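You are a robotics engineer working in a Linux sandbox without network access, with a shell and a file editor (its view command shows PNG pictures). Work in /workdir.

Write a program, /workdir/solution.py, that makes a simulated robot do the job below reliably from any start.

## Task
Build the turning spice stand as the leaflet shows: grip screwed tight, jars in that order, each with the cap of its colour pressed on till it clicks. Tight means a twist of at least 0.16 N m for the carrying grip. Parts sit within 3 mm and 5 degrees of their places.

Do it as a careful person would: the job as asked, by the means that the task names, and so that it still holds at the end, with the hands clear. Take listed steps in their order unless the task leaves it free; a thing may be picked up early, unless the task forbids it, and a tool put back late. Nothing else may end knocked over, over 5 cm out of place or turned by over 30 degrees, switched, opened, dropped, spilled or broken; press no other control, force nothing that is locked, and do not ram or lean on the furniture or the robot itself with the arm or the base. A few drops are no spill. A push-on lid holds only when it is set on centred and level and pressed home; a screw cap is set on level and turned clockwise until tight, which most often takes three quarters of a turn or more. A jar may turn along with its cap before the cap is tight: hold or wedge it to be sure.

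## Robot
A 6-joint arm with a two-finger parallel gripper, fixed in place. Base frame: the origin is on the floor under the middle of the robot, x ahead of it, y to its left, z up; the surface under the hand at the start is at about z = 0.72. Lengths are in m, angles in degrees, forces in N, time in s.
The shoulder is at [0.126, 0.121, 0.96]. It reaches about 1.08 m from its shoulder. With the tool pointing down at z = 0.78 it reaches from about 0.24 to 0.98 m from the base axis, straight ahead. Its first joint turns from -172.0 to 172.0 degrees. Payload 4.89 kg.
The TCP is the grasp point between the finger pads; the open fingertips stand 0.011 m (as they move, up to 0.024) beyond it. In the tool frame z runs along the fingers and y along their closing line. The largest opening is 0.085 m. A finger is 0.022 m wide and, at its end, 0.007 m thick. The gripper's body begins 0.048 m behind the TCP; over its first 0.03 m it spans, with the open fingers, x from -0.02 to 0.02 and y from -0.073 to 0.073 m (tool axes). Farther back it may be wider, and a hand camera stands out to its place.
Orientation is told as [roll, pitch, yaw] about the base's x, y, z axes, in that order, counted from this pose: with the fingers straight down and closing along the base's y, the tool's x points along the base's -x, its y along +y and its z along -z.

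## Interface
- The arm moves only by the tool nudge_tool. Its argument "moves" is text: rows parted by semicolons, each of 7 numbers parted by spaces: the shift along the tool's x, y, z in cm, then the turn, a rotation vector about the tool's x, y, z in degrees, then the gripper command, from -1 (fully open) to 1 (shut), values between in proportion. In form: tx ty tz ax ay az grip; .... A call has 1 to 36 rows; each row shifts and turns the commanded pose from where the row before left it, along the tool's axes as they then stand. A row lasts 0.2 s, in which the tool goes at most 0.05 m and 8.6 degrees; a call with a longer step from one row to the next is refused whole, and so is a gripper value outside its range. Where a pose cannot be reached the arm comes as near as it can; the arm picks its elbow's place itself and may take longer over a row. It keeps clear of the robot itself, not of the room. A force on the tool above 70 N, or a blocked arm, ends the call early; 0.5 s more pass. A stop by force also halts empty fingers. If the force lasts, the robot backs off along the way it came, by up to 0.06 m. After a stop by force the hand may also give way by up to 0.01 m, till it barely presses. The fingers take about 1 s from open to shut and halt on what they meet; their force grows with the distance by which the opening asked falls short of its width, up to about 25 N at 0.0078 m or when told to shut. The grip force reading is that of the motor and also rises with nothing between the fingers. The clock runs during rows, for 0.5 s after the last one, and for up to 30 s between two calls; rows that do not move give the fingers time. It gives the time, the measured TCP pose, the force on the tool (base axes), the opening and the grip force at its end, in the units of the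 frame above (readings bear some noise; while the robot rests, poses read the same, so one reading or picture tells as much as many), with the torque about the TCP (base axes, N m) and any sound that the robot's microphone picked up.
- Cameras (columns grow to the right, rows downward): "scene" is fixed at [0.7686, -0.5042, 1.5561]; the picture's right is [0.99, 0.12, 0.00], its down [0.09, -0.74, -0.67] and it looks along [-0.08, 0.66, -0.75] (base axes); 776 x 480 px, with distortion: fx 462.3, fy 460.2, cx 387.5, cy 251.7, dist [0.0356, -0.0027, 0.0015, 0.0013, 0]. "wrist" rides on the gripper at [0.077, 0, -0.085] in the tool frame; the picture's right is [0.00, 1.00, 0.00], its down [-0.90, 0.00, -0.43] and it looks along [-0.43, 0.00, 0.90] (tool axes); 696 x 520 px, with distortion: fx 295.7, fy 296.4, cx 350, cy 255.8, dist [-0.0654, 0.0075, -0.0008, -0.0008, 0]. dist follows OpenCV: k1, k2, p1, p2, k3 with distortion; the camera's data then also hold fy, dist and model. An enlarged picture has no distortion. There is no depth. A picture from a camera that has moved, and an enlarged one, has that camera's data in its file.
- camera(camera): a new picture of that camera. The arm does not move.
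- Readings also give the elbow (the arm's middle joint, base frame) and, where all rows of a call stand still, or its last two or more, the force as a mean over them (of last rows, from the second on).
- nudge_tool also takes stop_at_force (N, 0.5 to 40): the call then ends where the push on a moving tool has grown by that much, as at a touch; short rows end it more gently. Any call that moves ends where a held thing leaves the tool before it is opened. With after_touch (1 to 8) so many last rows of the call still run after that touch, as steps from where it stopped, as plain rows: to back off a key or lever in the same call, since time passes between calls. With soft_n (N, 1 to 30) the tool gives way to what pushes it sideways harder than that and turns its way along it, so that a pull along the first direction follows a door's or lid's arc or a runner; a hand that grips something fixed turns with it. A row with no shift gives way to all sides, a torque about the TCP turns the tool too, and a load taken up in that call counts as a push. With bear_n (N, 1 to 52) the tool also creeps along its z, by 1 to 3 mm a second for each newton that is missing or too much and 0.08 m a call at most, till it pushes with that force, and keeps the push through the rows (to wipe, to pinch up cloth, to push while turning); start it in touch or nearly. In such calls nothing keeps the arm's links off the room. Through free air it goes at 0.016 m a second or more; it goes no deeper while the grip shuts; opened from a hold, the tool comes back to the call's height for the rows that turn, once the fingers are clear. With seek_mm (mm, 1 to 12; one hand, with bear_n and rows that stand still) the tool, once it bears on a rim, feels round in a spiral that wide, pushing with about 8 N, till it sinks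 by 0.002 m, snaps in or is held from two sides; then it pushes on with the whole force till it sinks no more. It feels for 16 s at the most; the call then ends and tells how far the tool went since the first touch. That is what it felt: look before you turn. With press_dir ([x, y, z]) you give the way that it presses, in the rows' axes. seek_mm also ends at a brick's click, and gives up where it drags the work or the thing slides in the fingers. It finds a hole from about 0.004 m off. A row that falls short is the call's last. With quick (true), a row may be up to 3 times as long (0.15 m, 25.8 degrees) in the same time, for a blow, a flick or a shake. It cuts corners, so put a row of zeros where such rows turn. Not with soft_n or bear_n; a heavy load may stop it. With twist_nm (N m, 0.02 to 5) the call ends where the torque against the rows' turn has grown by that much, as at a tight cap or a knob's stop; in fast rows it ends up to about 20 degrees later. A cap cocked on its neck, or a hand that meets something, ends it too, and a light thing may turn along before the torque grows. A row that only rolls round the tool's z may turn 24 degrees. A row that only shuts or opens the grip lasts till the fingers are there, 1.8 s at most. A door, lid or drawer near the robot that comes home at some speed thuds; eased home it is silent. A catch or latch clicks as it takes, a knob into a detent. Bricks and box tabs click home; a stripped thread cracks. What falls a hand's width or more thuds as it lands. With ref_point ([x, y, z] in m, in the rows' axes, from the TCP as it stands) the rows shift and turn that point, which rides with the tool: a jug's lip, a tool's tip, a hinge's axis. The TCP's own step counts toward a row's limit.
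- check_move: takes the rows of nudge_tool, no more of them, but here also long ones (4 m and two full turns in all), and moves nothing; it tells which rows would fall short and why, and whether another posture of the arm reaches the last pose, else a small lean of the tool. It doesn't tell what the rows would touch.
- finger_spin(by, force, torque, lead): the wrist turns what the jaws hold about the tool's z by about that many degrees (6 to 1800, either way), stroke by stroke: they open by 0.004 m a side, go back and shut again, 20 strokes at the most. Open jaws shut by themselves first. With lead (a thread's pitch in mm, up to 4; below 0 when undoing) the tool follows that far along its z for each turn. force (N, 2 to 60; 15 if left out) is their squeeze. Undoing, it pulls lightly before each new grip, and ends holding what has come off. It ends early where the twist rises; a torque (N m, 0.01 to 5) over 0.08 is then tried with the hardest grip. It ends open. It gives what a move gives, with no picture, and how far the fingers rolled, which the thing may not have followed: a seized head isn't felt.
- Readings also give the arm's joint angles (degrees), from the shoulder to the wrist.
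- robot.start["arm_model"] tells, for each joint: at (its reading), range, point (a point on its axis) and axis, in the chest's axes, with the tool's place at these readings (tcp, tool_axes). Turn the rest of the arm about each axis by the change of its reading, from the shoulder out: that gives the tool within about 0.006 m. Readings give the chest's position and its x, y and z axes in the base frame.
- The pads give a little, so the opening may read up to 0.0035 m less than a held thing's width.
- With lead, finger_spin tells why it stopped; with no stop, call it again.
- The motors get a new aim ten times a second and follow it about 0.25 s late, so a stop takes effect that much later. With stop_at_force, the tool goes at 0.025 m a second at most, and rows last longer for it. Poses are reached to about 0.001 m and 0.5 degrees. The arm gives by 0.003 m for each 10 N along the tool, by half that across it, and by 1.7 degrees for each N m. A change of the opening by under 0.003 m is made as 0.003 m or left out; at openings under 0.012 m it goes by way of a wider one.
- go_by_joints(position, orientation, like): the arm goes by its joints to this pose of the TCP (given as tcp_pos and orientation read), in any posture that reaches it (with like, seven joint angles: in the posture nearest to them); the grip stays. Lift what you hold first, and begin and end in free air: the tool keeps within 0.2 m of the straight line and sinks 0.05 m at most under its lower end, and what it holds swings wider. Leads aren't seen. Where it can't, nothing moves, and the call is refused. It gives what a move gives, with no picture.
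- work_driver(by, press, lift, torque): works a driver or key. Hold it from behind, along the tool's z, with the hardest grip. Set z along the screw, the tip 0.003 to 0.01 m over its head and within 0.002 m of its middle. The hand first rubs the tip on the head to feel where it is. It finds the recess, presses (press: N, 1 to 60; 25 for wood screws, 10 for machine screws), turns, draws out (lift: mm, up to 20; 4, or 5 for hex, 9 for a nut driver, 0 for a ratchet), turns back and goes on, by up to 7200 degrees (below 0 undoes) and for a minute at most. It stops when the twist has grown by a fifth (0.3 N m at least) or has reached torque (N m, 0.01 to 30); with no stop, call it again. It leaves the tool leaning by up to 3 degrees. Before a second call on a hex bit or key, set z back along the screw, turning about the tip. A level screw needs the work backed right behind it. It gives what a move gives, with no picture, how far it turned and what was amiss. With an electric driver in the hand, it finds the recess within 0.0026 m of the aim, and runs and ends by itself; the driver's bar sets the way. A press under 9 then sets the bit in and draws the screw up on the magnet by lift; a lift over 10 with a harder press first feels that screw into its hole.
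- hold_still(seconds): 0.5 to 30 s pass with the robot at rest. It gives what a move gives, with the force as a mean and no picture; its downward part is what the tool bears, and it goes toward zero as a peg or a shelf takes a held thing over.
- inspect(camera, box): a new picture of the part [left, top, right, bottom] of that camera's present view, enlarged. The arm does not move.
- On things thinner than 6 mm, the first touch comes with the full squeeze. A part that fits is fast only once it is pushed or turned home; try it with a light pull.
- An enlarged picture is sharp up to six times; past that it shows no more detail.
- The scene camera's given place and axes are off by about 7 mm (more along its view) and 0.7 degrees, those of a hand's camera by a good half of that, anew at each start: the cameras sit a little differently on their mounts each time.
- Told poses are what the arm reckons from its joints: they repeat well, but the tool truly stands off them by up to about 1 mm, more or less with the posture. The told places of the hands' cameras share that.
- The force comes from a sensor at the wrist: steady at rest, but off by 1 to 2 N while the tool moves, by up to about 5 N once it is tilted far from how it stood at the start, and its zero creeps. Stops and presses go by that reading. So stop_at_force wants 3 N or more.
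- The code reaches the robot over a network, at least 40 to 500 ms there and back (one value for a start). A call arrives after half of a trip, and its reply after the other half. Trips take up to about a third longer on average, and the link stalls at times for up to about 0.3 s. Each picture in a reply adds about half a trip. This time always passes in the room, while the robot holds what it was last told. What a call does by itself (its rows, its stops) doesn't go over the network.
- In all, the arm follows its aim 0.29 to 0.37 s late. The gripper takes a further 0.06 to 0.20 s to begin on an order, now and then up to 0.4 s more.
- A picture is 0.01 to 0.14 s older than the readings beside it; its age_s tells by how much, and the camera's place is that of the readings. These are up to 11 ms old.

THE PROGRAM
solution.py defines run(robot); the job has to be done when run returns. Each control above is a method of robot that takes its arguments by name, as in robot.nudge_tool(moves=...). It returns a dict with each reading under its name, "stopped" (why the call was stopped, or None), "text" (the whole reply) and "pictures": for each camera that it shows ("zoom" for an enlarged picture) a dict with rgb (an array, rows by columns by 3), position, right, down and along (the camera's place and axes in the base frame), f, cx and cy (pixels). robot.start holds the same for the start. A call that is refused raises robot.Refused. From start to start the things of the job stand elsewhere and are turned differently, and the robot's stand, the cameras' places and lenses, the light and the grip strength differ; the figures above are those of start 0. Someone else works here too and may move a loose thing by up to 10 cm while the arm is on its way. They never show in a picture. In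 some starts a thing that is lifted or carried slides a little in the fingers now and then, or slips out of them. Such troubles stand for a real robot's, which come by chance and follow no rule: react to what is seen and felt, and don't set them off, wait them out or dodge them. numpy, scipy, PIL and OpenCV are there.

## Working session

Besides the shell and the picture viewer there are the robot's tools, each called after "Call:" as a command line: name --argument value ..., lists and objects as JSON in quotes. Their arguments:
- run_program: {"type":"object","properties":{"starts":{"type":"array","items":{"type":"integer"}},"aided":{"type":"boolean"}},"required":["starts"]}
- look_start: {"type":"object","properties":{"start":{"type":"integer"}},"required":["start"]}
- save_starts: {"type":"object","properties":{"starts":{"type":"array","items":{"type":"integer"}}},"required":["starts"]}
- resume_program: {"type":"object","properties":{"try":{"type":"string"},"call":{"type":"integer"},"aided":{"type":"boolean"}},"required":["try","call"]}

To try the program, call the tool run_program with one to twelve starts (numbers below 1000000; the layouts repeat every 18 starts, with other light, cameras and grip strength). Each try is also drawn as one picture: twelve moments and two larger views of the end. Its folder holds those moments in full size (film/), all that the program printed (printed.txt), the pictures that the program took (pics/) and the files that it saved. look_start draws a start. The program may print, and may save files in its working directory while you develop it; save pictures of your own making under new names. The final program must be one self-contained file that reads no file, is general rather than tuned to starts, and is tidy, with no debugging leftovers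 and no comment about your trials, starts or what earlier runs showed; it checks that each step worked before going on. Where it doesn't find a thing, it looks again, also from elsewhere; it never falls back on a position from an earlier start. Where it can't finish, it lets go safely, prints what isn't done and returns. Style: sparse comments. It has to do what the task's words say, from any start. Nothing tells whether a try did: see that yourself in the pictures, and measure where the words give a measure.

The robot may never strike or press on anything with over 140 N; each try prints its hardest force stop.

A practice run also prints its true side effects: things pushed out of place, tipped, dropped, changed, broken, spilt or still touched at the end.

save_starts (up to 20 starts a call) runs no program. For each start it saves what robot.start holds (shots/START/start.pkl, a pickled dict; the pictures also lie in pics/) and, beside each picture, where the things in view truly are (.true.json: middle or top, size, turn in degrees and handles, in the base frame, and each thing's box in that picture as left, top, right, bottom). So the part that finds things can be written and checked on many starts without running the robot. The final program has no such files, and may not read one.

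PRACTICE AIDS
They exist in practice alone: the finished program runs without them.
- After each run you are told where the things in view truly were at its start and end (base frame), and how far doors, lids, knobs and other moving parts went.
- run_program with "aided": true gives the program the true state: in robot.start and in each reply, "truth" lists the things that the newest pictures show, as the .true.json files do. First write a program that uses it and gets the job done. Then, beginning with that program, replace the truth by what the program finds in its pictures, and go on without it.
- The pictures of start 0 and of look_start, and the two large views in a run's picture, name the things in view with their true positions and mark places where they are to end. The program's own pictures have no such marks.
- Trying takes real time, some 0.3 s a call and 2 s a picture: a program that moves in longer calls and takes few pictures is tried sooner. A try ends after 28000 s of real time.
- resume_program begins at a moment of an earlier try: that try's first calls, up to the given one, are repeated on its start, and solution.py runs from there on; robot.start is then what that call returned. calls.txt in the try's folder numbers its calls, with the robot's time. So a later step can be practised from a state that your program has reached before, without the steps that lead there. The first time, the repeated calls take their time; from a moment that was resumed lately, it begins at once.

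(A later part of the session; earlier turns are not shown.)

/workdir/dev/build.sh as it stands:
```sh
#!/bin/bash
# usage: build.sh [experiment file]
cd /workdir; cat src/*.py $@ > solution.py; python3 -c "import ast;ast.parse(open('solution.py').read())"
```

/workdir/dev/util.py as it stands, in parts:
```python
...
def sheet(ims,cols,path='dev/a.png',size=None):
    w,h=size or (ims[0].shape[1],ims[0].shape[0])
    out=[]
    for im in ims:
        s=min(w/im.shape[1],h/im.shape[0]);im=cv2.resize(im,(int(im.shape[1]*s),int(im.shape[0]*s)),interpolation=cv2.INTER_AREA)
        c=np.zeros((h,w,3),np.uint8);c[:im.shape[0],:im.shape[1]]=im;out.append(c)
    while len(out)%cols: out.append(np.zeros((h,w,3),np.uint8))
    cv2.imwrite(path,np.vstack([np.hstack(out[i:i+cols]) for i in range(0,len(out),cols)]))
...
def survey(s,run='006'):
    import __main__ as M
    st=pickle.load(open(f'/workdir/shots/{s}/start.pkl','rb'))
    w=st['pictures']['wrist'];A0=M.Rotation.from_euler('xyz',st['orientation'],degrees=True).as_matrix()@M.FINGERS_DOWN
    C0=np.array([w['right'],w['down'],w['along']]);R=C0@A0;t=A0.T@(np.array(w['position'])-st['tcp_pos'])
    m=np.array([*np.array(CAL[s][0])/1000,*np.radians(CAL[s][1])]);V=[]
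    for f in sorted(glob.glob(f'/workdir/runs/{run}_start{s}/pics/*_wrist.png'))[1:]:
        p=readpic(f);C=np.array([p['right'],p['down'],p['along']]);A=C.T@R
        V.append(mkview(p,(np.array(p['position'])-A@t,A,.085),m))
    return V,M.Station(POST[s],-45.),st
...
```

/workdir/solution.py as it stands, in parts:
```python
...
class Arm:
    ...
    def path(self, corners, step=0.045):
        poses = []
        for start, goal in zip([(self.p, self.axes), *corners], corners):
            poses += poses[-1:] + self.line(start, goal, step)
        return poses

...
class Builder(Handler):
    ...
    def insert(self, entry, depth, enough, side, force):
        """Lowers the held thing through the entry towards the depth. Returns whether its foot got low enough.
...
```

Call:
run_program --starts '[67,59]' --aided true

```text
start 67: the program ran to its end; ended at 407 s after 264 calls; force stops 0; side effects: none; picture: runs/023_start67/film.png
truly, at the start (base frame, m): bearing washer middle [0.729, 0.446, 0.742], turned -45.0 degrees; ball ring middle [0.789, 0.386, 0.743], turned -45.0 degrees; bearing washer middle [0.585, 0.607, 0.742], turned -45.0 degrees; turntable middle [0.321, 0.553, 0.748], turned 139.0 degrees; brass collar middle [0.568, 0.709, 0.733], turned 165.0 degrees; salt jar middle [1.087, 0.245, 0.747], turned 141.0 degrees; pepper jar middle [0.942, 0.296, 0.758], turned 47.0 degrees; chilli jar middle [0.879, 0.146, 0.758], turned -154.0 degrees; curry jar middle [0.631, 0.511, 0.758], turned -127.0 degrees; thyme jar middle [0.799, 0.239, 0.758], turned 40.0 degrees; ginger jar middle [0.959, 0.209, 0.758], turned -167.0 degrees; toothpick jar middle [1.047, 0.115, 0.758], turned 42.0 degrees; carrying grip middle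 [0.386, 0.714, 0.743], turned -8.0 degrees; white jar cap middle [0.811, -0.076, 0.728], turned -87.0 degrees; black jar cap middle [0.581, 0.12, 0.728], turned -131.0 degrees; red jar cap middle [0.933, 0.024, 0.736], turned -53.0 degrees
truly, at the end (base frame, m): bearing washer middle [0.644, 0.305, 0.748], turned -46.0 degrees; ball ring middle [0.644, 0.305, 0.753], turned -57.0 degrees; bearing washer middle [0.644, 0.305, 0.758], turned -76.0 degrees; turntable middle [0.321, 0.553, 0.748], turned 139.0 degrees; brass collar middle [0.568, 0.709, 0.733], turned 165.0 degrees; salt jar middle [1.087, 0.245, 0.747], turned 141.0 degrees; pepper jar middle [0.942, 0.296, 0.758], turned 47.0 degrees; chilli jar middle [0.879, 0.146, 0.758], turned -154.0 degrees; curry jar middle [0.631, 0.511, 0.758], turned -127.0 degrees; thyme jar middle [0.799, 0.239, 0.758], turned 40.0 degrees; ginger jar middle [0.959, 0.209, 0.758], turned -167.0 degrees; toothpick jar middle [1.047, 0.115, 0.758], turned 42.0 degrees; carrying grip middle [0.386, 0.714, 0.743], turned -8.0 degrees; white jar cap middle [0.811, -0.076, 0.728], turned -87.0 degrees; black jar cap middle [0.581, 0.12, 0.728], turned -131.0 degrees; red jar cap middle [0.933, 0.024, 0.736], turned -53.0 degrees
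264 The spice stand is built.

start 59: the program ran to its end; ended at 412 s after 266 calls; force stops 0; side effects: none; picture: runs/023_start59/film.png
truly, at the start (base frame, m): bearing washer middle [0.623, 0.411, 0.742], turned -45.0 degrees; ball ring middle [0.683, 0.351, 0.743], turned -45.0 degrees; bearing washer middle [0.479, 0.571, 0.742], turned -45.0 degrees; turntable middle [0.264, 0.407, 0.748], turned -172.0 degrees; brass collar middle [0.291, 0.692, 0.736], turned 58.0 degrees; salt jar middle [0.96, 0.132, 0.758], turned 124.0 degrees; pepper jar middle [0.832, 0.192, 0.758], turned -127.0 degrees; chilli jar middle [0.758, 0.122, 0.758], turned -153.0 degrees; curry jar middle [0.746, 0.315, 0.758], turned 26.0 degrees; thyme jar middle [0.501, 0.434, 0.758], turned 114.0 degrees; ginger jar middle [0.89, 0.059, 0.758], turned 131.0 degrees; toothpick jar middle [0.883, 0.305, 0.741], turned 143.0 degrees; carrying grip middle [0.263, 0.829, 0.735], turned 126.0 degrees; white jar cap middle [0.675, -0.039, 0.732], turned -42.0 degrees; black jar cap middle [0.416, 0.153, 0.728], turned -113.0 degrees; red jar cap middle [0.848, -0.054, 0.732], turned -72.0 degrees
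truly, at the end (base frame, m): bearing washer middle [0.538, 0.27, 0.748], turned -56.0 degrees; ball ring middle [0.538, 0.269, 0.753], turned -13.0 degrees; bearing washer middle [0.539, 0.27, 0.758], turned -68.0 degrees; turntable middle [0.264, 0.407, 0.748], turned -172.0 degrees; brass collar middle [0.291, 0.692, 0.736], turned 58.0 degrees; salt jar middle [0.96, 0.132, 0.758], turned 124.0 degrees; pepper jar middle [0.832, 0.192, 0.758], turned -127.0 degrees; chilli jar middle [0.758, 0.122, 0.758], turned -153.0 degrees; curry jar middle [0.746, 0.315, 0.758], turned 26.0 degrees; thyme jar middle [0.501, 0.434, 0.758], turned 114.0 degrees; ginger jar middle [0.89, 0.059, 0.758], turned 131.0 degrees; toothpick jar middle [0.883, 0.305, 0.741], turned 143.0 degrees; carrying grip middle [0.263, 0.829, 0.735], turned 126.0 degrees; white jar cap middle [0.675, -0.039, 0.732], turned -42.0 degrees; black jar cap middle [0.416, 0.153, 0.728], turned -113.0 degrees; red jar cap middle [0.848, -0.054, 0.732], turned -72.0 degrees
266 The spice stand is built.
```

```bash
cd /workdir; for s in 67 59; do grep "feel_for\|pick\|Trying\|DONE\|insert" runs/023_start$s/trace.txt | sed "s/'err.*',//; s/np.True_/T/" | cut -c1-100; echo; done
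```

```text
[63 76] survey (np.float64(-44.8), [-1.8, 1.0], ['lower washer [-255.0, 172.1] t0', 'ball ring [45.1
[69 115] pick ('lower washer', True, 'score [0.88]',  0.0499)
[83 137] feel_for_floor [0.2, 0.2, -2.2]
[84 139] pick ('lower washer', True, 'score [0.87]',  0.0499)
[98 160] feel_for_floor [0.3, 0.4, -2.5]
[99 162] pick ('lower washer', True, 'score [0.88]',  0.0499)
[113 182] feel_for_floor [0.3, 0.1, -2.6]
[114 184] pick ('lower washer', True, 'score [0.87]',  0.0499)
[120 196] insert (T, 768.3, [0.2, 0.6, -65.7])
[129 204] fit DONE lower washer
[135 213] pick ('ball ring', True, 'score [0.86]',  0.0495)
[149 235] feel_for_floor [-0.7, 0.2, -3.1]
[150 238] pick ('ball ring', True, 'score [0.84]',  0.0491)
[164 259] feel_for_floor [0.4, -0.2, -1.6]
[165 261] pick ('ball ring', True, 'score [0.84]',  0.0491)
[179 282] feel_for_floor [0.3, -0.4, -1.5]
[180 284] pick ('ball ring', True, 'score [0.85]',  0.0491)
[186 296] insert (T, 765.9, [-0.6, 0.4, -68.1])
[195 304] fit DONE ball ring
[201 314] pick ('upper washer', True, 'score [0.9]',  0.048)
[215 335] feel_for_floor [0.3, 0.5, -3.3]
[216 337] pick ('upper washer', True, 'score [0.89]',  0.048)
[230 358] feel_for_floor [-0.1, -0.8, -3.5]
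[231 360] pick ('upper washer', True, 'score [0.89]',  0.0484)
[245 381] feel_for_floor [-0.6, -0.8, -1.1]
[246 383] pick ('upper washer', True, 'score [0.89]',  0.0488)
[252 395] insert (T, 768.9, [-0.0, 0.9, -65.1])
[261 403] fit DONE upper washer

[63 83] survey (np.float64(-45.0), [-1.8, 1.0], ['lower washer [-40.1, 159.7] t0', 'ball ring [45.2,
[69 121] pick ('lower washer', True, 'score [0.89]',  0.0502)
[83 143] feel_for_floor [0.2, -0.5, -1.4]
[84 145] pick ('lower washer', True, 'score [0.88]',  0.0502)
[98 165] feel_for_floor [0.1, -0.0, -2.2]
[99 167] pick ('lower washer', True, 'score [0.88]',  0.0495)
[113 188] feel_for_floor [0.1, 0.3, -1.9]
[114 190] pick ('lower washer', True, 'score [0.88]',  0.0495)
[120 202] insert (T, 767.9, [0.3, 0.2, -66.1])
[129 210] fit DONE lower washer
[135 220] pick ('ball ring', True, 'score [0.87]',  0.0479)
[149 242] feel_for_floor [-0.0, -0.1, -1.2]
[150 244] pick ('ball ring', True, 'score [0.86]',  0.0488)
[164 264] feel_for_floor [0.2, -0.0, -1.8]
[165 266] pick ('ball ring', True, 'score [0.86]',  0.0492)
[179 287] feel_for_floor [-0.1, -0.1, -1.5]
[180 289] pick ('ball ring', True, 'score [0.86]',  0.0492)
[186 301] insert (T, 768.0, [-0.6, -0.4, -66.0])
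[195 308] fit DONE ball ring
[201 319] pick ('upper washer', True, 'score [0.88]',  0.0479)
[215 340] feel_for_floor [0.0, 0.6, -1.9]
[216 342] pick ('upper washer', True, 'score [0.88]',  0.0479)
[230 362] feel_for_floor [-0.5, -0.2, -1.5]
[231 364] pick ('upper washer', True, 'score [0.88]',  0.0465)
[245 385] feel_for_floor [0.7, 0.0, -1.4]
[246 387] pick ('upper washer', True, 'score [0.88]',  0.0465)
[254 401] insert (T, 766.4, [-0.0, -0.0, -67.6])
[263 408] fit DONE upper washer
```

```bash
cd /workdir; bash dev/build.sh; mkdir -p bak/src9; cp src/*.py bak/src9/; awk 'length>120' solution.py; tail -15 solution.py; md5sum solution.py; df -h /workdir | tail -1
```

```text
                in_doubt = True

    def withdraw(self):
        self.face(self.station.place(0, -0.2, BOARD_Z), 0.35 * UP)


def run(robot):
    builder = Builder(robot)
    for step in (builder.build, builder.free_the_hand, builder.withdraw):
        try:
            step()
        except Exception as trouble:  # whatever it was, the hand still has to let go and get clear
            print(f"Stopped: {trouble}.")
    missing = [thing.name for thing in builder.missing()]
    print("Not done: " + ", ".join(missing) + "." if missing else "The spice stand is built.")
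e080a6627b4cd01368b106a0c5091657  solution.py
/dev/vda        252G  6.9G   75G   9% /
```

Call:
run_program --starts '[89,90,91,92,93,94,95,96,97]'

```text
start 89: the program ran to its end; ended at 967 s after 537 calls; force stops 0; side effects: none; picture: runs/024_start89/film.png
truly, at the start (base frame, m): bearing washer middle [0.623, 0.411, 0.742], turned -45.0 degrees; ball ring middle [0.683, 0.351, 0.743], turned -45.0 degrees; bearing washer middle [0.479, 0.571, 0.742], turned -45.0 degrees; turntable middle [0.24, 0.535, 0.748], turned 48.0 degrees; brass collar middle [0.534, 0.692, 0.728], turned -162.0 degrees; salt jar middle [0.679, 0.14, 0.758], turned 170.0 degrees; pepper jar middle [0.875, 0.166, 0.758], turned 8.0 degrees; chilli jar middle [0.916, 0.106, 0.758], turned -117.0 degrees; curry jar middle [0.721, 0.294, 0.758], turned 156.0 degrees; thyme jar middle [0.697, 0.231, 0.758], turned -45.0 degrees; ginger jar middle [0.81, 0.021, 0.758], turned -150.0 degrees; toothpick jar middle [0.896, -0.049, 0.741], turned -135.0 degrees; carrying grip middle [0.324, 0.7, 0.743], turned -116.0 degrees; white jar cap middle [0.72, 0.092, 0.736], turned -45.0 degrees; black jar cap middle [0.331, 0.316, 0.734], turned -156.0 degrees; red jar cap middle [0.734, 0.002, 0.736], turned 35.0 degrees
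truly, at the end (base frame, m): turntable middle [0.538, 0.269, 0.78], turned 0.0 degrees; brass collar middle [0.538, 0.269, 0.808], turned 129.0 degrees; salt jar middle [0.61, 0.285, 0.798], turned 122.0 degrees; pepper jar middle [0.57, 0.335, 0.798], turned 50.0 degrees; chilli jar middle [0.507, 0.336, 0.798], turned -163.0 degrees; curry jar middle [0.466, 0.286, 0.798], turned 101.0 degrees; thyme jar middle [0.481, 0.225, 0.798], turned -87.0 degrees; ginger jar middle [0.537, 0.195, 0.798], turned -169.0 degrees; toothpick jar middle [0.594, 0.222, 0.798], turned 162.0 degrees; carrying grip middle [0.538, 0.27, 0.856], turned -136.0 degrees; white jar cap middle [0.61, 0.285, 0.828], turned -32.0 degrees; black jar cap middle [0.57, 0.335, 0.828], turned 8.0 degrees; red jar cap middle [0.507, 0.336, 0.828], turned 9.0 degrees; yellow jar cap middle [0.466, 0.286, 0.828], turned 138.0 degrees; green jar cap middle [0.481, 0.225, 0.828], turned -59.0 degrees; orange jar cap middle [0.537, 0.195, 0.828], turned 88.0 degrees
The spice stand is built.

start 90: the program ran to its end; ended at 1131 s after 594 calls; force stops 0; side effects: none; picture: runs/024_start90/film.png
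truly, at the start (base frame, m): bearing washer middle [0.694, 0.34, 0.742], turned -45.0 degrees; ball ring middle [0.754, 0.28, 0.743], turned -45.0 degrees; bearing washer middle [0.55, 0.501, 0.742], turned -45.0 degrees; turntable middle [0.354, 0.407, 0.748], turned 85.0 degrees; brass collar middle [0.476, 0.559, 0.736], turned -25.0 degrees; salt jar middle [0.924, 0.022, 0.758], turned -31.0 degrees; pepper jar middle [1.054, 0.132, 0.75], turned 103.0 degrees; chilli jar middle [0.822, 0.106, 0.758], turned -45.0 degrees; curry jar middle [0.809, 0.245, 0.758], turned 124.0 degrees; thyme jar middle [0.87, 0.188, 0.758], turned 157.0 degrees; ginger jar middle [1.037, -0.01, 0.754], turned 104.0 degrees; toothpick jar middle [0.865, 0.065, 0.758], turned -57.0 degrees; carrying grip middle [0.583, 0.603, 0.735], turned 68.0 degrees; white jar cap middle [0.695, -0.123, 0.728], turned 12.0 degrees; black jar cap middle [0.457, 0.104, 0.728], turned 173.0 degrees; red jar cap middle [0.758, -0.079, 0.736], turned 128.0 degrees
truly, at the end (base frame, m): turntable middle [0.609, 0.199, 0.78], turned 45.0 degrees; brass collar middle [0.609, 0.199, 0.808], turned -69.0 degrees; salt jar middle [0.546, 0.16, 0.798], turned 32.0 degrees; pepper jar middle [0.6, 0.127, 0.798], turned 100.0 degrees; chilli jar middle [0.661, 0.147, 0.798], turned -79.0 degrees; curry jar middle [0.682, 0.207, 0.798], turned -39.0 degrees; thyme jar middle [0.649, 0.262, 0.798], turned -167.0 degrees; ginger jar middle [0.586, 0.269, 0.798], turned 141.0 degrees; toothpick jar middle [0.539, 0.225, 0.798], turned 34.0 degrees; carrying grip middle [0.609, 0.199, 0.856], turned -147.0 degrees; white jar cap middle [0.546, 0.16, 0.828], turned -1.0 degrees; black jar cap middle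 [0.6, 0.127, 0.828], turned 143.0 degrees; red jar cap middle [0.661, 0.147, 0.828], turned 126.0 degrees; yellow jar cap middle [0.682, 0.207, 0.828], turned -62.0 degrees; green jar cap middle [0.649, 0.262, 0.828], turned 105.0 degrees; orange jar cap middle [0.586, 0.269, 0.828], turned 173.0 degrees
The spice stand is built.

start 91: the program ran to its end; ended at 1016 s after 583 calls; force stops 0; side effects: none; picture: runs/024_start91/film.png
truly, at the start (base frame, m): bearing washer middle [0.623, 0.411, 0.742], turned -45.0 degrees; ball ring middle [0.683, 0.351, 0.743], turned -45.0 degrees; bearing washer middle [0.479, 0.571, 0.742], turned -45.0 degrees; turntable middle [0.272, 0.441, 0.748], turned -137.0 degrees; brass collar middle [0.451, 0.697, 0.728], turned 139.0 degrees; salt jar middle [0.972, 0.123, 0.758], turned -24.0 degrees; pepper jar middle [0.808, 0.111, 0.758], turned 38.0 degrees; chilli jar middle [0.751, 0.177, 0.758], turned -45.0 degrees; curry jar middle [0.784, 0.277, 0.758], turned -171.0 degrees; thyme jar middle [0.7, 0.207, 0.758], turned 47.0 degrees; ginger jar middle [0.932, -0.018, 0.741], turned 46.0 degrees; toothpick jar middle [0.909, 0.19, 0.758], turned 66.0 degrees; carrying grip middle [0.404, 0.663, 0.743], turned -90.0 degrees; white jar cap middle [0.72, 0.092, 0.736], turned -45.0 degrees; black jar cap middle [0.495, 0.14, 0.732], turned 80.0 degrees; red jar cap middle [0.788, -0.027, 0.736], turned -161.0 degrees
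truly, at the end (base frame, m): turntable middle [0.539, 0.27, 0.78], turned -178.0 degrees; brass collar middle [0.539, 0.27, 0.808], turned 137.0 degrees; salt jar middle [0.467, 0.25, 0.798], turned -166.0 degrees; pepper jar middle [0.509, 0.202, 0.798], turned 10.0 degrees; chilli jar middle [0.573, 0.204, 0.798], turned -74.0 degrees; curry jar middle [0.611, 0.257, 0.798], turned 144.0 degrees; thyme jar middle [0.594, 0.318, 0.798], turned -81.0 degrees; ginger jar middle [0.536, 0.344, 0.798], turned -50.0 degrees; toothpick jar middle [0.479, 0.313, 0.798], turned -53.0 degrees; carrying grip middle [0.538, 0.27, 0.856], turned -127.0 degrees; white jar cap middle [0.467, 0.25, 0.828], turned -66.0 degrees; black jar cap middle [0.509, 0.202, 0.828], turned -92.0 degrees; red jar cap middle [0.573, 0.204, 0.828], turned 175.0 degrees; yellow jar cap middle [0.611, 0.257, 0.828], turned -78.0 degrees; green jar cap middle [0.594, 0.318, 0.828], turned 35.0 degrees; orange jar cap middle [0.536, 0.344, 0.828], turned -16.0 degrees
The spice stand is built.

start 92: the program ran to its end; ended at 1563 s after 755 calls; force stops 0; side effects: none; picture: runs/024_start92/film.png
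truly, at the start (base frame, m): bearing washer middle [0.552, 0.411, 0.742], turned -45.0 degrees; ball ring middle [0.612, 0.351, 0.743], turned -45.0 degrees; bearing washer middle [0.409, 0.571, 0.742], turned -45.0 degrees; turntable middle [0.234, 0.476, 0.748], turned -102.0 degrees; brass collar middle [0.441, 0.641, 0.728], turned 46.0 degrees; salt jar middle [0.897, 0.225, 0.746], turned 94.0 degrees; pepper jar middle [0.713, 0.048, 0.758], turned -13.0 degrees; chilli jar middle [0.66, 0.17, 0.758], turned 22.0 degrees; curry jar middle [0.706, 0.257, 0.758], turned -45.0 degrees; thyme jar middle [0.632, 0.277, 0.758], turned -75.0 degrees; ginger jar middle [0.791, 0.242, 0.758], turned 80.0 degrees; toothpick jar middle [0.883, 0.027, 0.741], turned -141.0 degrees; carrying grip middle [0.281, 0.718, 0.743], turned -4.0 degrees; white jar cap middle [0.606, -0.116, 0.728], turned 51.0 degrees; black jar cap middle [0.52, 0.124, 0.736], turned -45.0 degrees; red jar cap middle [0.706, -0.096, 0.735], turned 4.0 degrees
truly, at the end (base frame, m): turntable middle [0.467, 0.27, 0.78], turned 31.0 degrees; brass collar middle [0.467, 0.27, 0.808], turned -52.0 degrees; salt jar middle [0.505, 0.206, 0.798], turned 7.0 degrees; pepper jar middle [0.54, 0.259, 0.798], turned -40.0 degrees; chilli jar middle [0.521, 0.32, 0.798], turned -29.0 degrees; curry jar middle [0.462, 0.343, 0.798], turned -104.0 degrees; thyme jar middle [0.408, 0.31, 0.798], turned 112.0 degrees; ginger jar middle [0.398, 0.248, 0.798], turned -94.0 degrees; toothpick jar middle [0.44, 0.202, 0.798], turned -147.0 degrees; carrying grip middle [0.468, 0.269, 0.856], turned -163.0 degrees; white jar cap middle [0.505, 0.206, 0.828], turned 59.0 degrees; black jar cap middle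 [0.54, 0.259, 0.828], turned -126.0 degrees; red jar cap middle [0.521, 0.32, 0.828], turned -55.0 degrees; yellow jar cap middle [0.462, 0.343, 0.828], turned 48.0 degrees; green jar cap middle [0.408, 0.31, 0.828], turned -68.0 degrees; orange jar cap middle [0.398, 0.248, 0.828], turned 81.0 degrees
Trying again: the arm did not get through (stopped in row 5: the held thing left the tool; the commanded pose is now the measured one).
Trying again: the arm did not get through (stopped in row 12: the held thing left the tool; the commanded pose is now the measured one).
The spice stand is built.

start 93: the program ran to its end; ended at 1298 s after 731 calls; force stops 0; side effects: none; picture: runs/024_start93/film.png
truly, at the start (base frame, m): bearing washer middle [0.764, 0.34, 0.742], turned -45.0 degrees; ball ring middle [0.824, 0.28, 0.743], turned -45.0 degrees; bearing washer middle [0.621, 0.501, 0.742], turned -45.0 degrees; turntable middle [0.479, 0.395, 0.748], turned -45.0 degrees; brass collar middle [0.554, 0.651, 0.734], turned -58.0 degrees; salt jar middle [0.919, -0.016, 0.758], turned -51.0 degrees; pepper jar middle [0.941, 0.163, 0.758], turned -138.0 degrees; chilli jar middle [1.063, 0.036, 0.758], turned 103.0 degrees; curry jar middle [0.889, 0.247, 0.758], turned -43.0 degrees; thyme jar middle [0.864, 0.12, 0.758], turned 167.0 degrees; ginger jar middle [1.078, 0.19, 0.743], turned -64.0 degrees; toothpick jar middle [0.983, -0.048, 0.758], turned -85.0 degrees; carrying grip middle [0.458, 0.64, 0.743], turned 10.0 degrees; white jar cap middle [0.833, 0.047, 0.736], turned -136.0 degrees; black jar cap middle [0.524, 0.226, 0.736], turned 37.0 degrees; red jar cap middle [0.798, -0.094, 0.732], turned 113.0 degrees
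truly, at the end (base frame, m): turntable middle [0.679, 0.199, 0.78], turned -76.0 degrees; brass collar middle [0.68, 0.199, 0.808], turned -114.0 degrees; salt jar middle [0.649, 0.133, 0.798], turned 16.0 degrees; pepper jar middle [0.712, 0.133, 0.798], turned -176.0 degrees; chilli jar middle [0.75, 0.184, 0.798], turned 68.0 degrees; curry jar middle [0.737, 0.246, 0.798], turned -75.0 degrees; thyme jar middle [0.679, 0.273, 0.798], turned 112.0 degrees; ginger jar middle [0.621, 0.244, 0.798], turned -39.0 degrees; toothpick jar middle [0.608, 0.181, 0.798], turned 157.0 degrees; carrying grip middle [0.68, 0.199, 0.856], turned -170.0 degrees; white jar cap middle [0.649, 0.133, 0.828], turned -161.0 degrees; black jar cap middle [0.712, 0.133, 0.828], turned 29.0 degrees; red jar cap middle [0.75, 0.184, 0.828], turned 66.0 degrees; yellow jar cap middle [0.737, 0.246, 0.828], turned 86.0 degrees; green jar cap middle [0.679, 0.273, 0.828], turned 162.0 degrees; orange jar cap middle [0.621, 0.244, 0.828], turned 151.0 degrees
Trying again: the arm did not get through (stopped in row 9: the held thing left the tool; the commanded pose is now the measured one).
The spice stand is built.

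start 94: the program ran to its end; ended at 1331 s after 651 calls; force stops 0; side effects: none; picture: runs/024_start94/film.png
truly, at the start (base frame, m): bearing washer middle [0.658, 0.376, 0.742], turned -45.0 degrees; ball ring middle [0.718, 0.316, 0.743], turned -45.0 degrees; bearing washer middle [0.515, 0.536, 0.742], turned -45.0 degrees; turntable middle [0.324, 0.448, 0.748], turned 112.0 degrees; brass collar middle [0.384, 0.739, 0.733], turned -10.0 degrees; salt jar middle [0.786, 0.122, 0.758], turned 50.0 degrees; pepper jar middle [0.686, 0.071, 0.758], turned -45.0 degrees; chilli jar middle [0.932, -0.014, 0.758], turned -139.0 degrees; curry jar middle [0.812, 0.221, 0.758], turned -45.0 degrees; thyme jar middle [0.693, 0.156, 0.758], turned -178.0 degrees; ginger jar middle [0.93, 0.262, 0.741], turned -40.0 degrees; toothpick jar middle [0.841, 0.05, 0.758], turned 142.0 degrees; carrying grip middle [0.355, 0.66, 0.743], turned -161.0 degrees; white jar cap middle [0.75, 0.03, 0.736], turned -82.0 degrees; black jar cap middle [0.593, 0.076, 0.736], turned 53.0 degrees; red jar cap middle [0.604, -0.041, 0.728], turned -45.0 degrees
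truly, at the end (base frame, m): turntable middle [0.574, 0.234, 0.78], turned 70.0 degrees; brass collar middle [0.574, 0.234, 0.808], turned -62.0 degrees; salt jar middle [0.523, 0.287, 0.798], turned 90.0 degrees; pepper jar middle [0.502, 0.226, 0.798], turned -80.0 degrees; chilli jar middle [0.535, 0.172, 0.798], turned 20.0 degrees; curry jar middle [0.598, 0.164, 0.798], turned -83.0 degrees; thyme jar middle [0.644, 0.209, 0.798], turned 151.0 degrees; ginger jar middle [0.636, 0.273, 0.798], turned 17.0 degrees; toothpick jar middle [0.583, 0.307, 0.798], turned 162.0 degrees; carrying grip middle [0.574, 0.234, 0.856], turned -129.0 degrees; white jar cap middle [0.523, 0.287, 0.828], turned -113.0 degrees; black jar cap middle [0.502, 0.226, 0.828], turned -178.0 degrees; red jar cap middle [0.535, 0.172, 0.828], turned -54.0 degrees; yellow jar cap middle [0.598, 0.164, 0.828], turned -82.0 degrees; green jar cap middle [0.644, 0.209, 0.828], turned 97.0 degrees; orange jar cap middle [0.636, 0.273, 0.828], turned 103.0 degrees
Trying again: the arm did not get through (stopped in row 6: the held thing left the tool; the commanded pose is now the measured one).
The spice stand is built.

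start 95: the program ran to its end; ended at 1266 s after 729 calls; force stops 0; side effects: none; picture: runs/024_start95/film.png
truly, at the start (base frame, m): bearing washer middle [0.623, 0.411, 0.742], turned -45.0 degrees; ball ring middle [0.683, 0.351, 0.743], turned -45.0 degrees; bearing washer middle [0.479, 0.571, 0.742], turned -45.0 degrees; turntable middle [0.264, 0.407, 0.748], turned -172.0 degrees; brass collar middle [0.291, 0.692, 0.736], turned 58.0 degrees; salt jar middle [0.96, 0.132, 0.758], turned 124.0 degrees; pepper jar middle [0.832, 0.192, 0.758], turned -127.0 degrees; chilli jar middle [0.758, 0.122, 0.758], turned -153.0 degrees; curry jar middle [0.746, 0.315, 0.758], turned 26.0 degrees; thyme jar middle [0.501, 0.434, 0.758], turned 114.0 degrees; ginger jar middle [0.89, 0.06, 0.758], turned 131.0 degrees; toothpick jar middle [0.883, 0.305, 0.741], turned 143.0 degrees; carrying grip middle [0.263, 0.829, 0.735], turned 126.0 degrees; white jar cap middle [0.675, -0.039, 0.732], turned -42.0 degrees; black jar cap middle [0.416, 0.153, 0.728], turned -113.0 degrees; red jar cap middle [0.848, -0.054, 0.732], turned -72.0 degrees
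truly, at the end (base frame, m): turntable middle [0.539, 0.27, 0.78], turned 147.0 degrees; brass collar middle [0.539, 0.27, 0.808], turned 93.0 degrees; salt jar middle [0.477, 0.233, 0.798], turned 59.0 degrees; pepper jar middle [0.529, 0.197, 0.798], turned -161.0 degrees; chilli jar middle [0.59, 0.217, 0.798], turned 180.0 degrees; curry jar middle [0.611, 0.276, 0.798], turned -132.0 degrees; thyme jar middle [0.579, 0.331, 0.798], turned 101.0 degrees; toothpick jar middle [0.47, 0.296, 0.798], turned 66.0 degrees; carrying grip middle [0.538, 0.27, 0.856], turned 64.0 degrees; white jar cap middle [0.477, 0.233, 0.828], turned -71.0 degrees; black jar cap middle [0.529, 0.197, 0.828], turned 39.0 degrees; red jar cap middle [0.59, 0.217, 0.828], turned 71.0 degrees; yellow jar cap middle [0.611, 0.276, 0.828], turned -99.0 degrees; green jar cap middle [0.579, 0.331, 0.828], turned 70.0 degrees; blue jar cap middle [0.47, 0.296, 0.828], turned 157.0 degrees; spice parts board middle [0.559, 0.333, 0.733], turned -45.0 degrees
Trying again: the arm did not get through (stopped in row 17: the held thing left the tool; the commanded pose is now the measured one).
Trying again: the arm did not get through (stopped in row 11: the held thing left the tool; the commanded pose is now the measured one).
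The spice stand is built.

start 96: the program ran to its end; ended at 1125 s after 613 calls; force stops 0; side effects: none; picture: runs/024_start96/film.png
truly, at the start (base frame, m): bearing washer middle [0.8, 0.375, 0.742], turned -45.0 degrees; ball ring middle [0.86, 0.315, 0.743], turned -45.0 degrees; bearing washer middle [0.656, 0.536, 0.742], turned -45.0 degrees; turntable middle [0.412, 0.488, 0.748], turned 21.0 degrees; brass collar middle [0.642, 0.635, 0.733], turned -61.0 degrees; salt jar middle [1.096, 0.008, 0.758], turned 124.0 degrees; pepper jar middle [0.822, 0.077, 0.758], turned -81.0 degrees; chilli jar middle [0.928, 0.141, 0.758], turned -45.0 degrees; curry jar middle [0.865, 0.201, 0.758], turned 79.0 degrees; thyme jar middle [0.681, 0.387, 0.758], turned 9.0 degrees; ginger jar middle [0.977, 0.178, 0.758], turned -43.0 degrees; toothpick jar middle [1.049, 0.208, 0.758], turned 15.0 degrees; carrying grip middle [0.581, 0.67, 0.743], turned -98.0 degrees; white jar cap middle [0.957, -0.016, 0.736], turned 35.0 degrees; black jar cap middle [0.575, 0.116, 0.728], turned -35.0 degrees; red jar cap middle [0.804, -0.089, 0.728], turned 94.0 degrees
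truly, at the end (base frame, m): turntable middle [0.715, 0.233, 0.78], turned -25.0 degrees; brass collar middle [0.715, 0.234, 0.808], turned 112.0 degrees; salt jar middle [0.772, 0.28, 0.798], turned -161.0 degrees; pepper jar middle [0.714, 0.307, 0.798], turned -129.0 degrees; chilli jar middle [0.657, 0.278, 0.798], turned -93.0 degrees; curry jar middle [0.644, 0.216, 0.798], turned 28.0 degrees; thyme jar middle [0.684, 0.167, 0.798], turned -51.0 degrees; ginger jar middle [0.747, 0.168, 0.798], turned -178.0 degrees; toothpick jar middle [0.787, 0.219, 0.798], turned 60.0 degrees; carrying grip middle [0.715, 0.234, 0.856], turned 10.0 degrees; white jar cap middle [0.772, 0.28, 0.828], turned -8.0 degrees; black jar cap middle [0.714, 0.307, 0.828], turned -79.0 degrees; red jar cap middle [0.657, 0.278, 0.828], turned 66.0 degrees; yellow jar cap middle [0.644, 0.216, 0.828], turned -46.0 degrees; green jar cap middle [0.684, 0.167, 0.828], turned 15.0 degrees; orange jar cap middle [0.747, 0.168, 0.828], turned 62.0 degrees
The spice stand is built.

start 97: the program ran to its end; ended at 1261 s after 679 calls; force stops 0; side effects: none; picture: runs/024_start97/film.png
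truly, at the start (base frame, m): bearing washer middle [0.658, 0.376, 0.742], turned -45.0 degrees; ball ring middle [0.718, 0.316, 0.743], turned -45.0 degrees; bearing washer middle [0.515, 0.536, 0.742], turned -45.0 degrees; turntable middle [0.298, 0.448, 0.748], turned 125.0 degrees; salt jar middle [0.877, 0.014, 0.758], turned 49.0 degrees; pepper jar middle [0.988, 0.052, 0.758], turned 129.0 degrees; chilli jar middle [0.949, -0.067, 0.75], turned 163.0 degrees; curry jar middle [0.609, 0.446, 0.758], turned -66.0 degrees; thyme jar middle [0.778, 0.228, 0.758], turned 158.0 degrees; ginger jar middle [0.652, 0.02, 0.758], turned 134.0 degrees; toothpick jar middle [0.955, 0.118, 0.758], turned -118.0 degrees; carrying grip middle [0.354, 0.659, 0.743], turned -159.0 degrees; white jar cap middle [0.768, 0.037, 0.736], turned -115.0 degrees; black jar cap middle [0.426, 0.309, 0.736], turned -161.0 degrees; red jar cap middle [0.674, -0.058, 0.728], turned -118.0 degrees; yellow jar cap middle [0.701, 0.11, 0.736], turned -45.0 degrees
truly, at the end (base frame, m): turntable middle [0.573, 0.234, 0.78], turned 77.0 degrees; brass collar middle [0.573, 0.234, 0.808], turned -119.0 degrees; salt jar middle [0.631, 0.279, 0.798], turned -62.0 degrees; pepper jar middle [0.574, 0.308, 0.798], turned -146.0 degrees; chilli jar middle [0.517, 0.28, 0.798], turned -104.0 degrees; curry jar middle [0.503, 0.218, 0.798], turned -132.0 degrees; thyme jar middle [0.542, 0.169, 0.798], turned 111.0 degrees; ginger jar middle [0.605, 0.167, 0.798], turned -165.0 degrees; toothpick jar middle [0.644, 0.217, 0.798], turned -69.0 degrees; carrying grip middle [0.573, 0.234, 0.856], turned -142.0 degrees; white jar cap middle [0.631, 0.279, 0.828], turned -160.0 degrees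; black jar cap middle [0.574, 0.308, 0.828], turned 16.0 degrees; red jar cap middle [0.517, 0.28, 0.828], turned -162.0 degrees; yellow jar cap middle [0.503, 0.218, 0.828], turned -75.0 degrees; green jar cap middle [0.542, 0.169, 0.828], turned 161.0 degrees; orange jar cap middle [0.605, 0.167, 0.828], turned -74.0 degrees
Trying again: the arm did not get through (stopped in row 7: the held thing left the tool; the commanded pose is now the measured one).
Trying again: the arm did not get through (stopped in row 6: the held thing left the tool; the commanded pose is now the measured one).
The spice stand is built.
```

```bash
cd /workdir; md5sum solution.py; ls runs | tail -10; ls runs/024_start95 runs/024_start95/film; cat > dev/ends.py <<'E'
import sys,glob;sys.path.insert(0,'dev')
from util import *
ims=[]
for d in sorted(glob.glob(f'runs/{sys.argv[1]}_start*'),key=lambda d:int(d.split('start')[1])):
    f=sorted(glob.glob(d+'/pics/*_wrist.png'),key=lambda f:int(f.split('/')[-1].split('_')[0]))[-1]
    im=cv2.imread(f);im=cv2.resize(im[0:300,200:500],(400,400),interpolation=cv2.INTER_CUBIC)
    cv2.putText(im,d.split('start')[1],(4,22),0,.8,(0,0,255),2);ims.append(im)
sheet(ims,3)
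E
python3 dev/ends.py 024
```

```text
e080a6627b4cd01368b106a0c5091657  solution.py
023_start67
024_start89
024_start90
024_start91
024_start92
024_start93
024_start94
024_start95
024_start96
024_start97
runs/024_start95:
calls.txt
film
film.png
pics
printed.txt
solution.py

runs/024_start95/film:
00_0s.png
01_38s.png
02_69s.png
03_140s.png
04_200s.png
05_250s.png
06_351s.png
07_525s.png
08_722s.png
09_1000s.png
10_1116s.png
11_1266s.png
```

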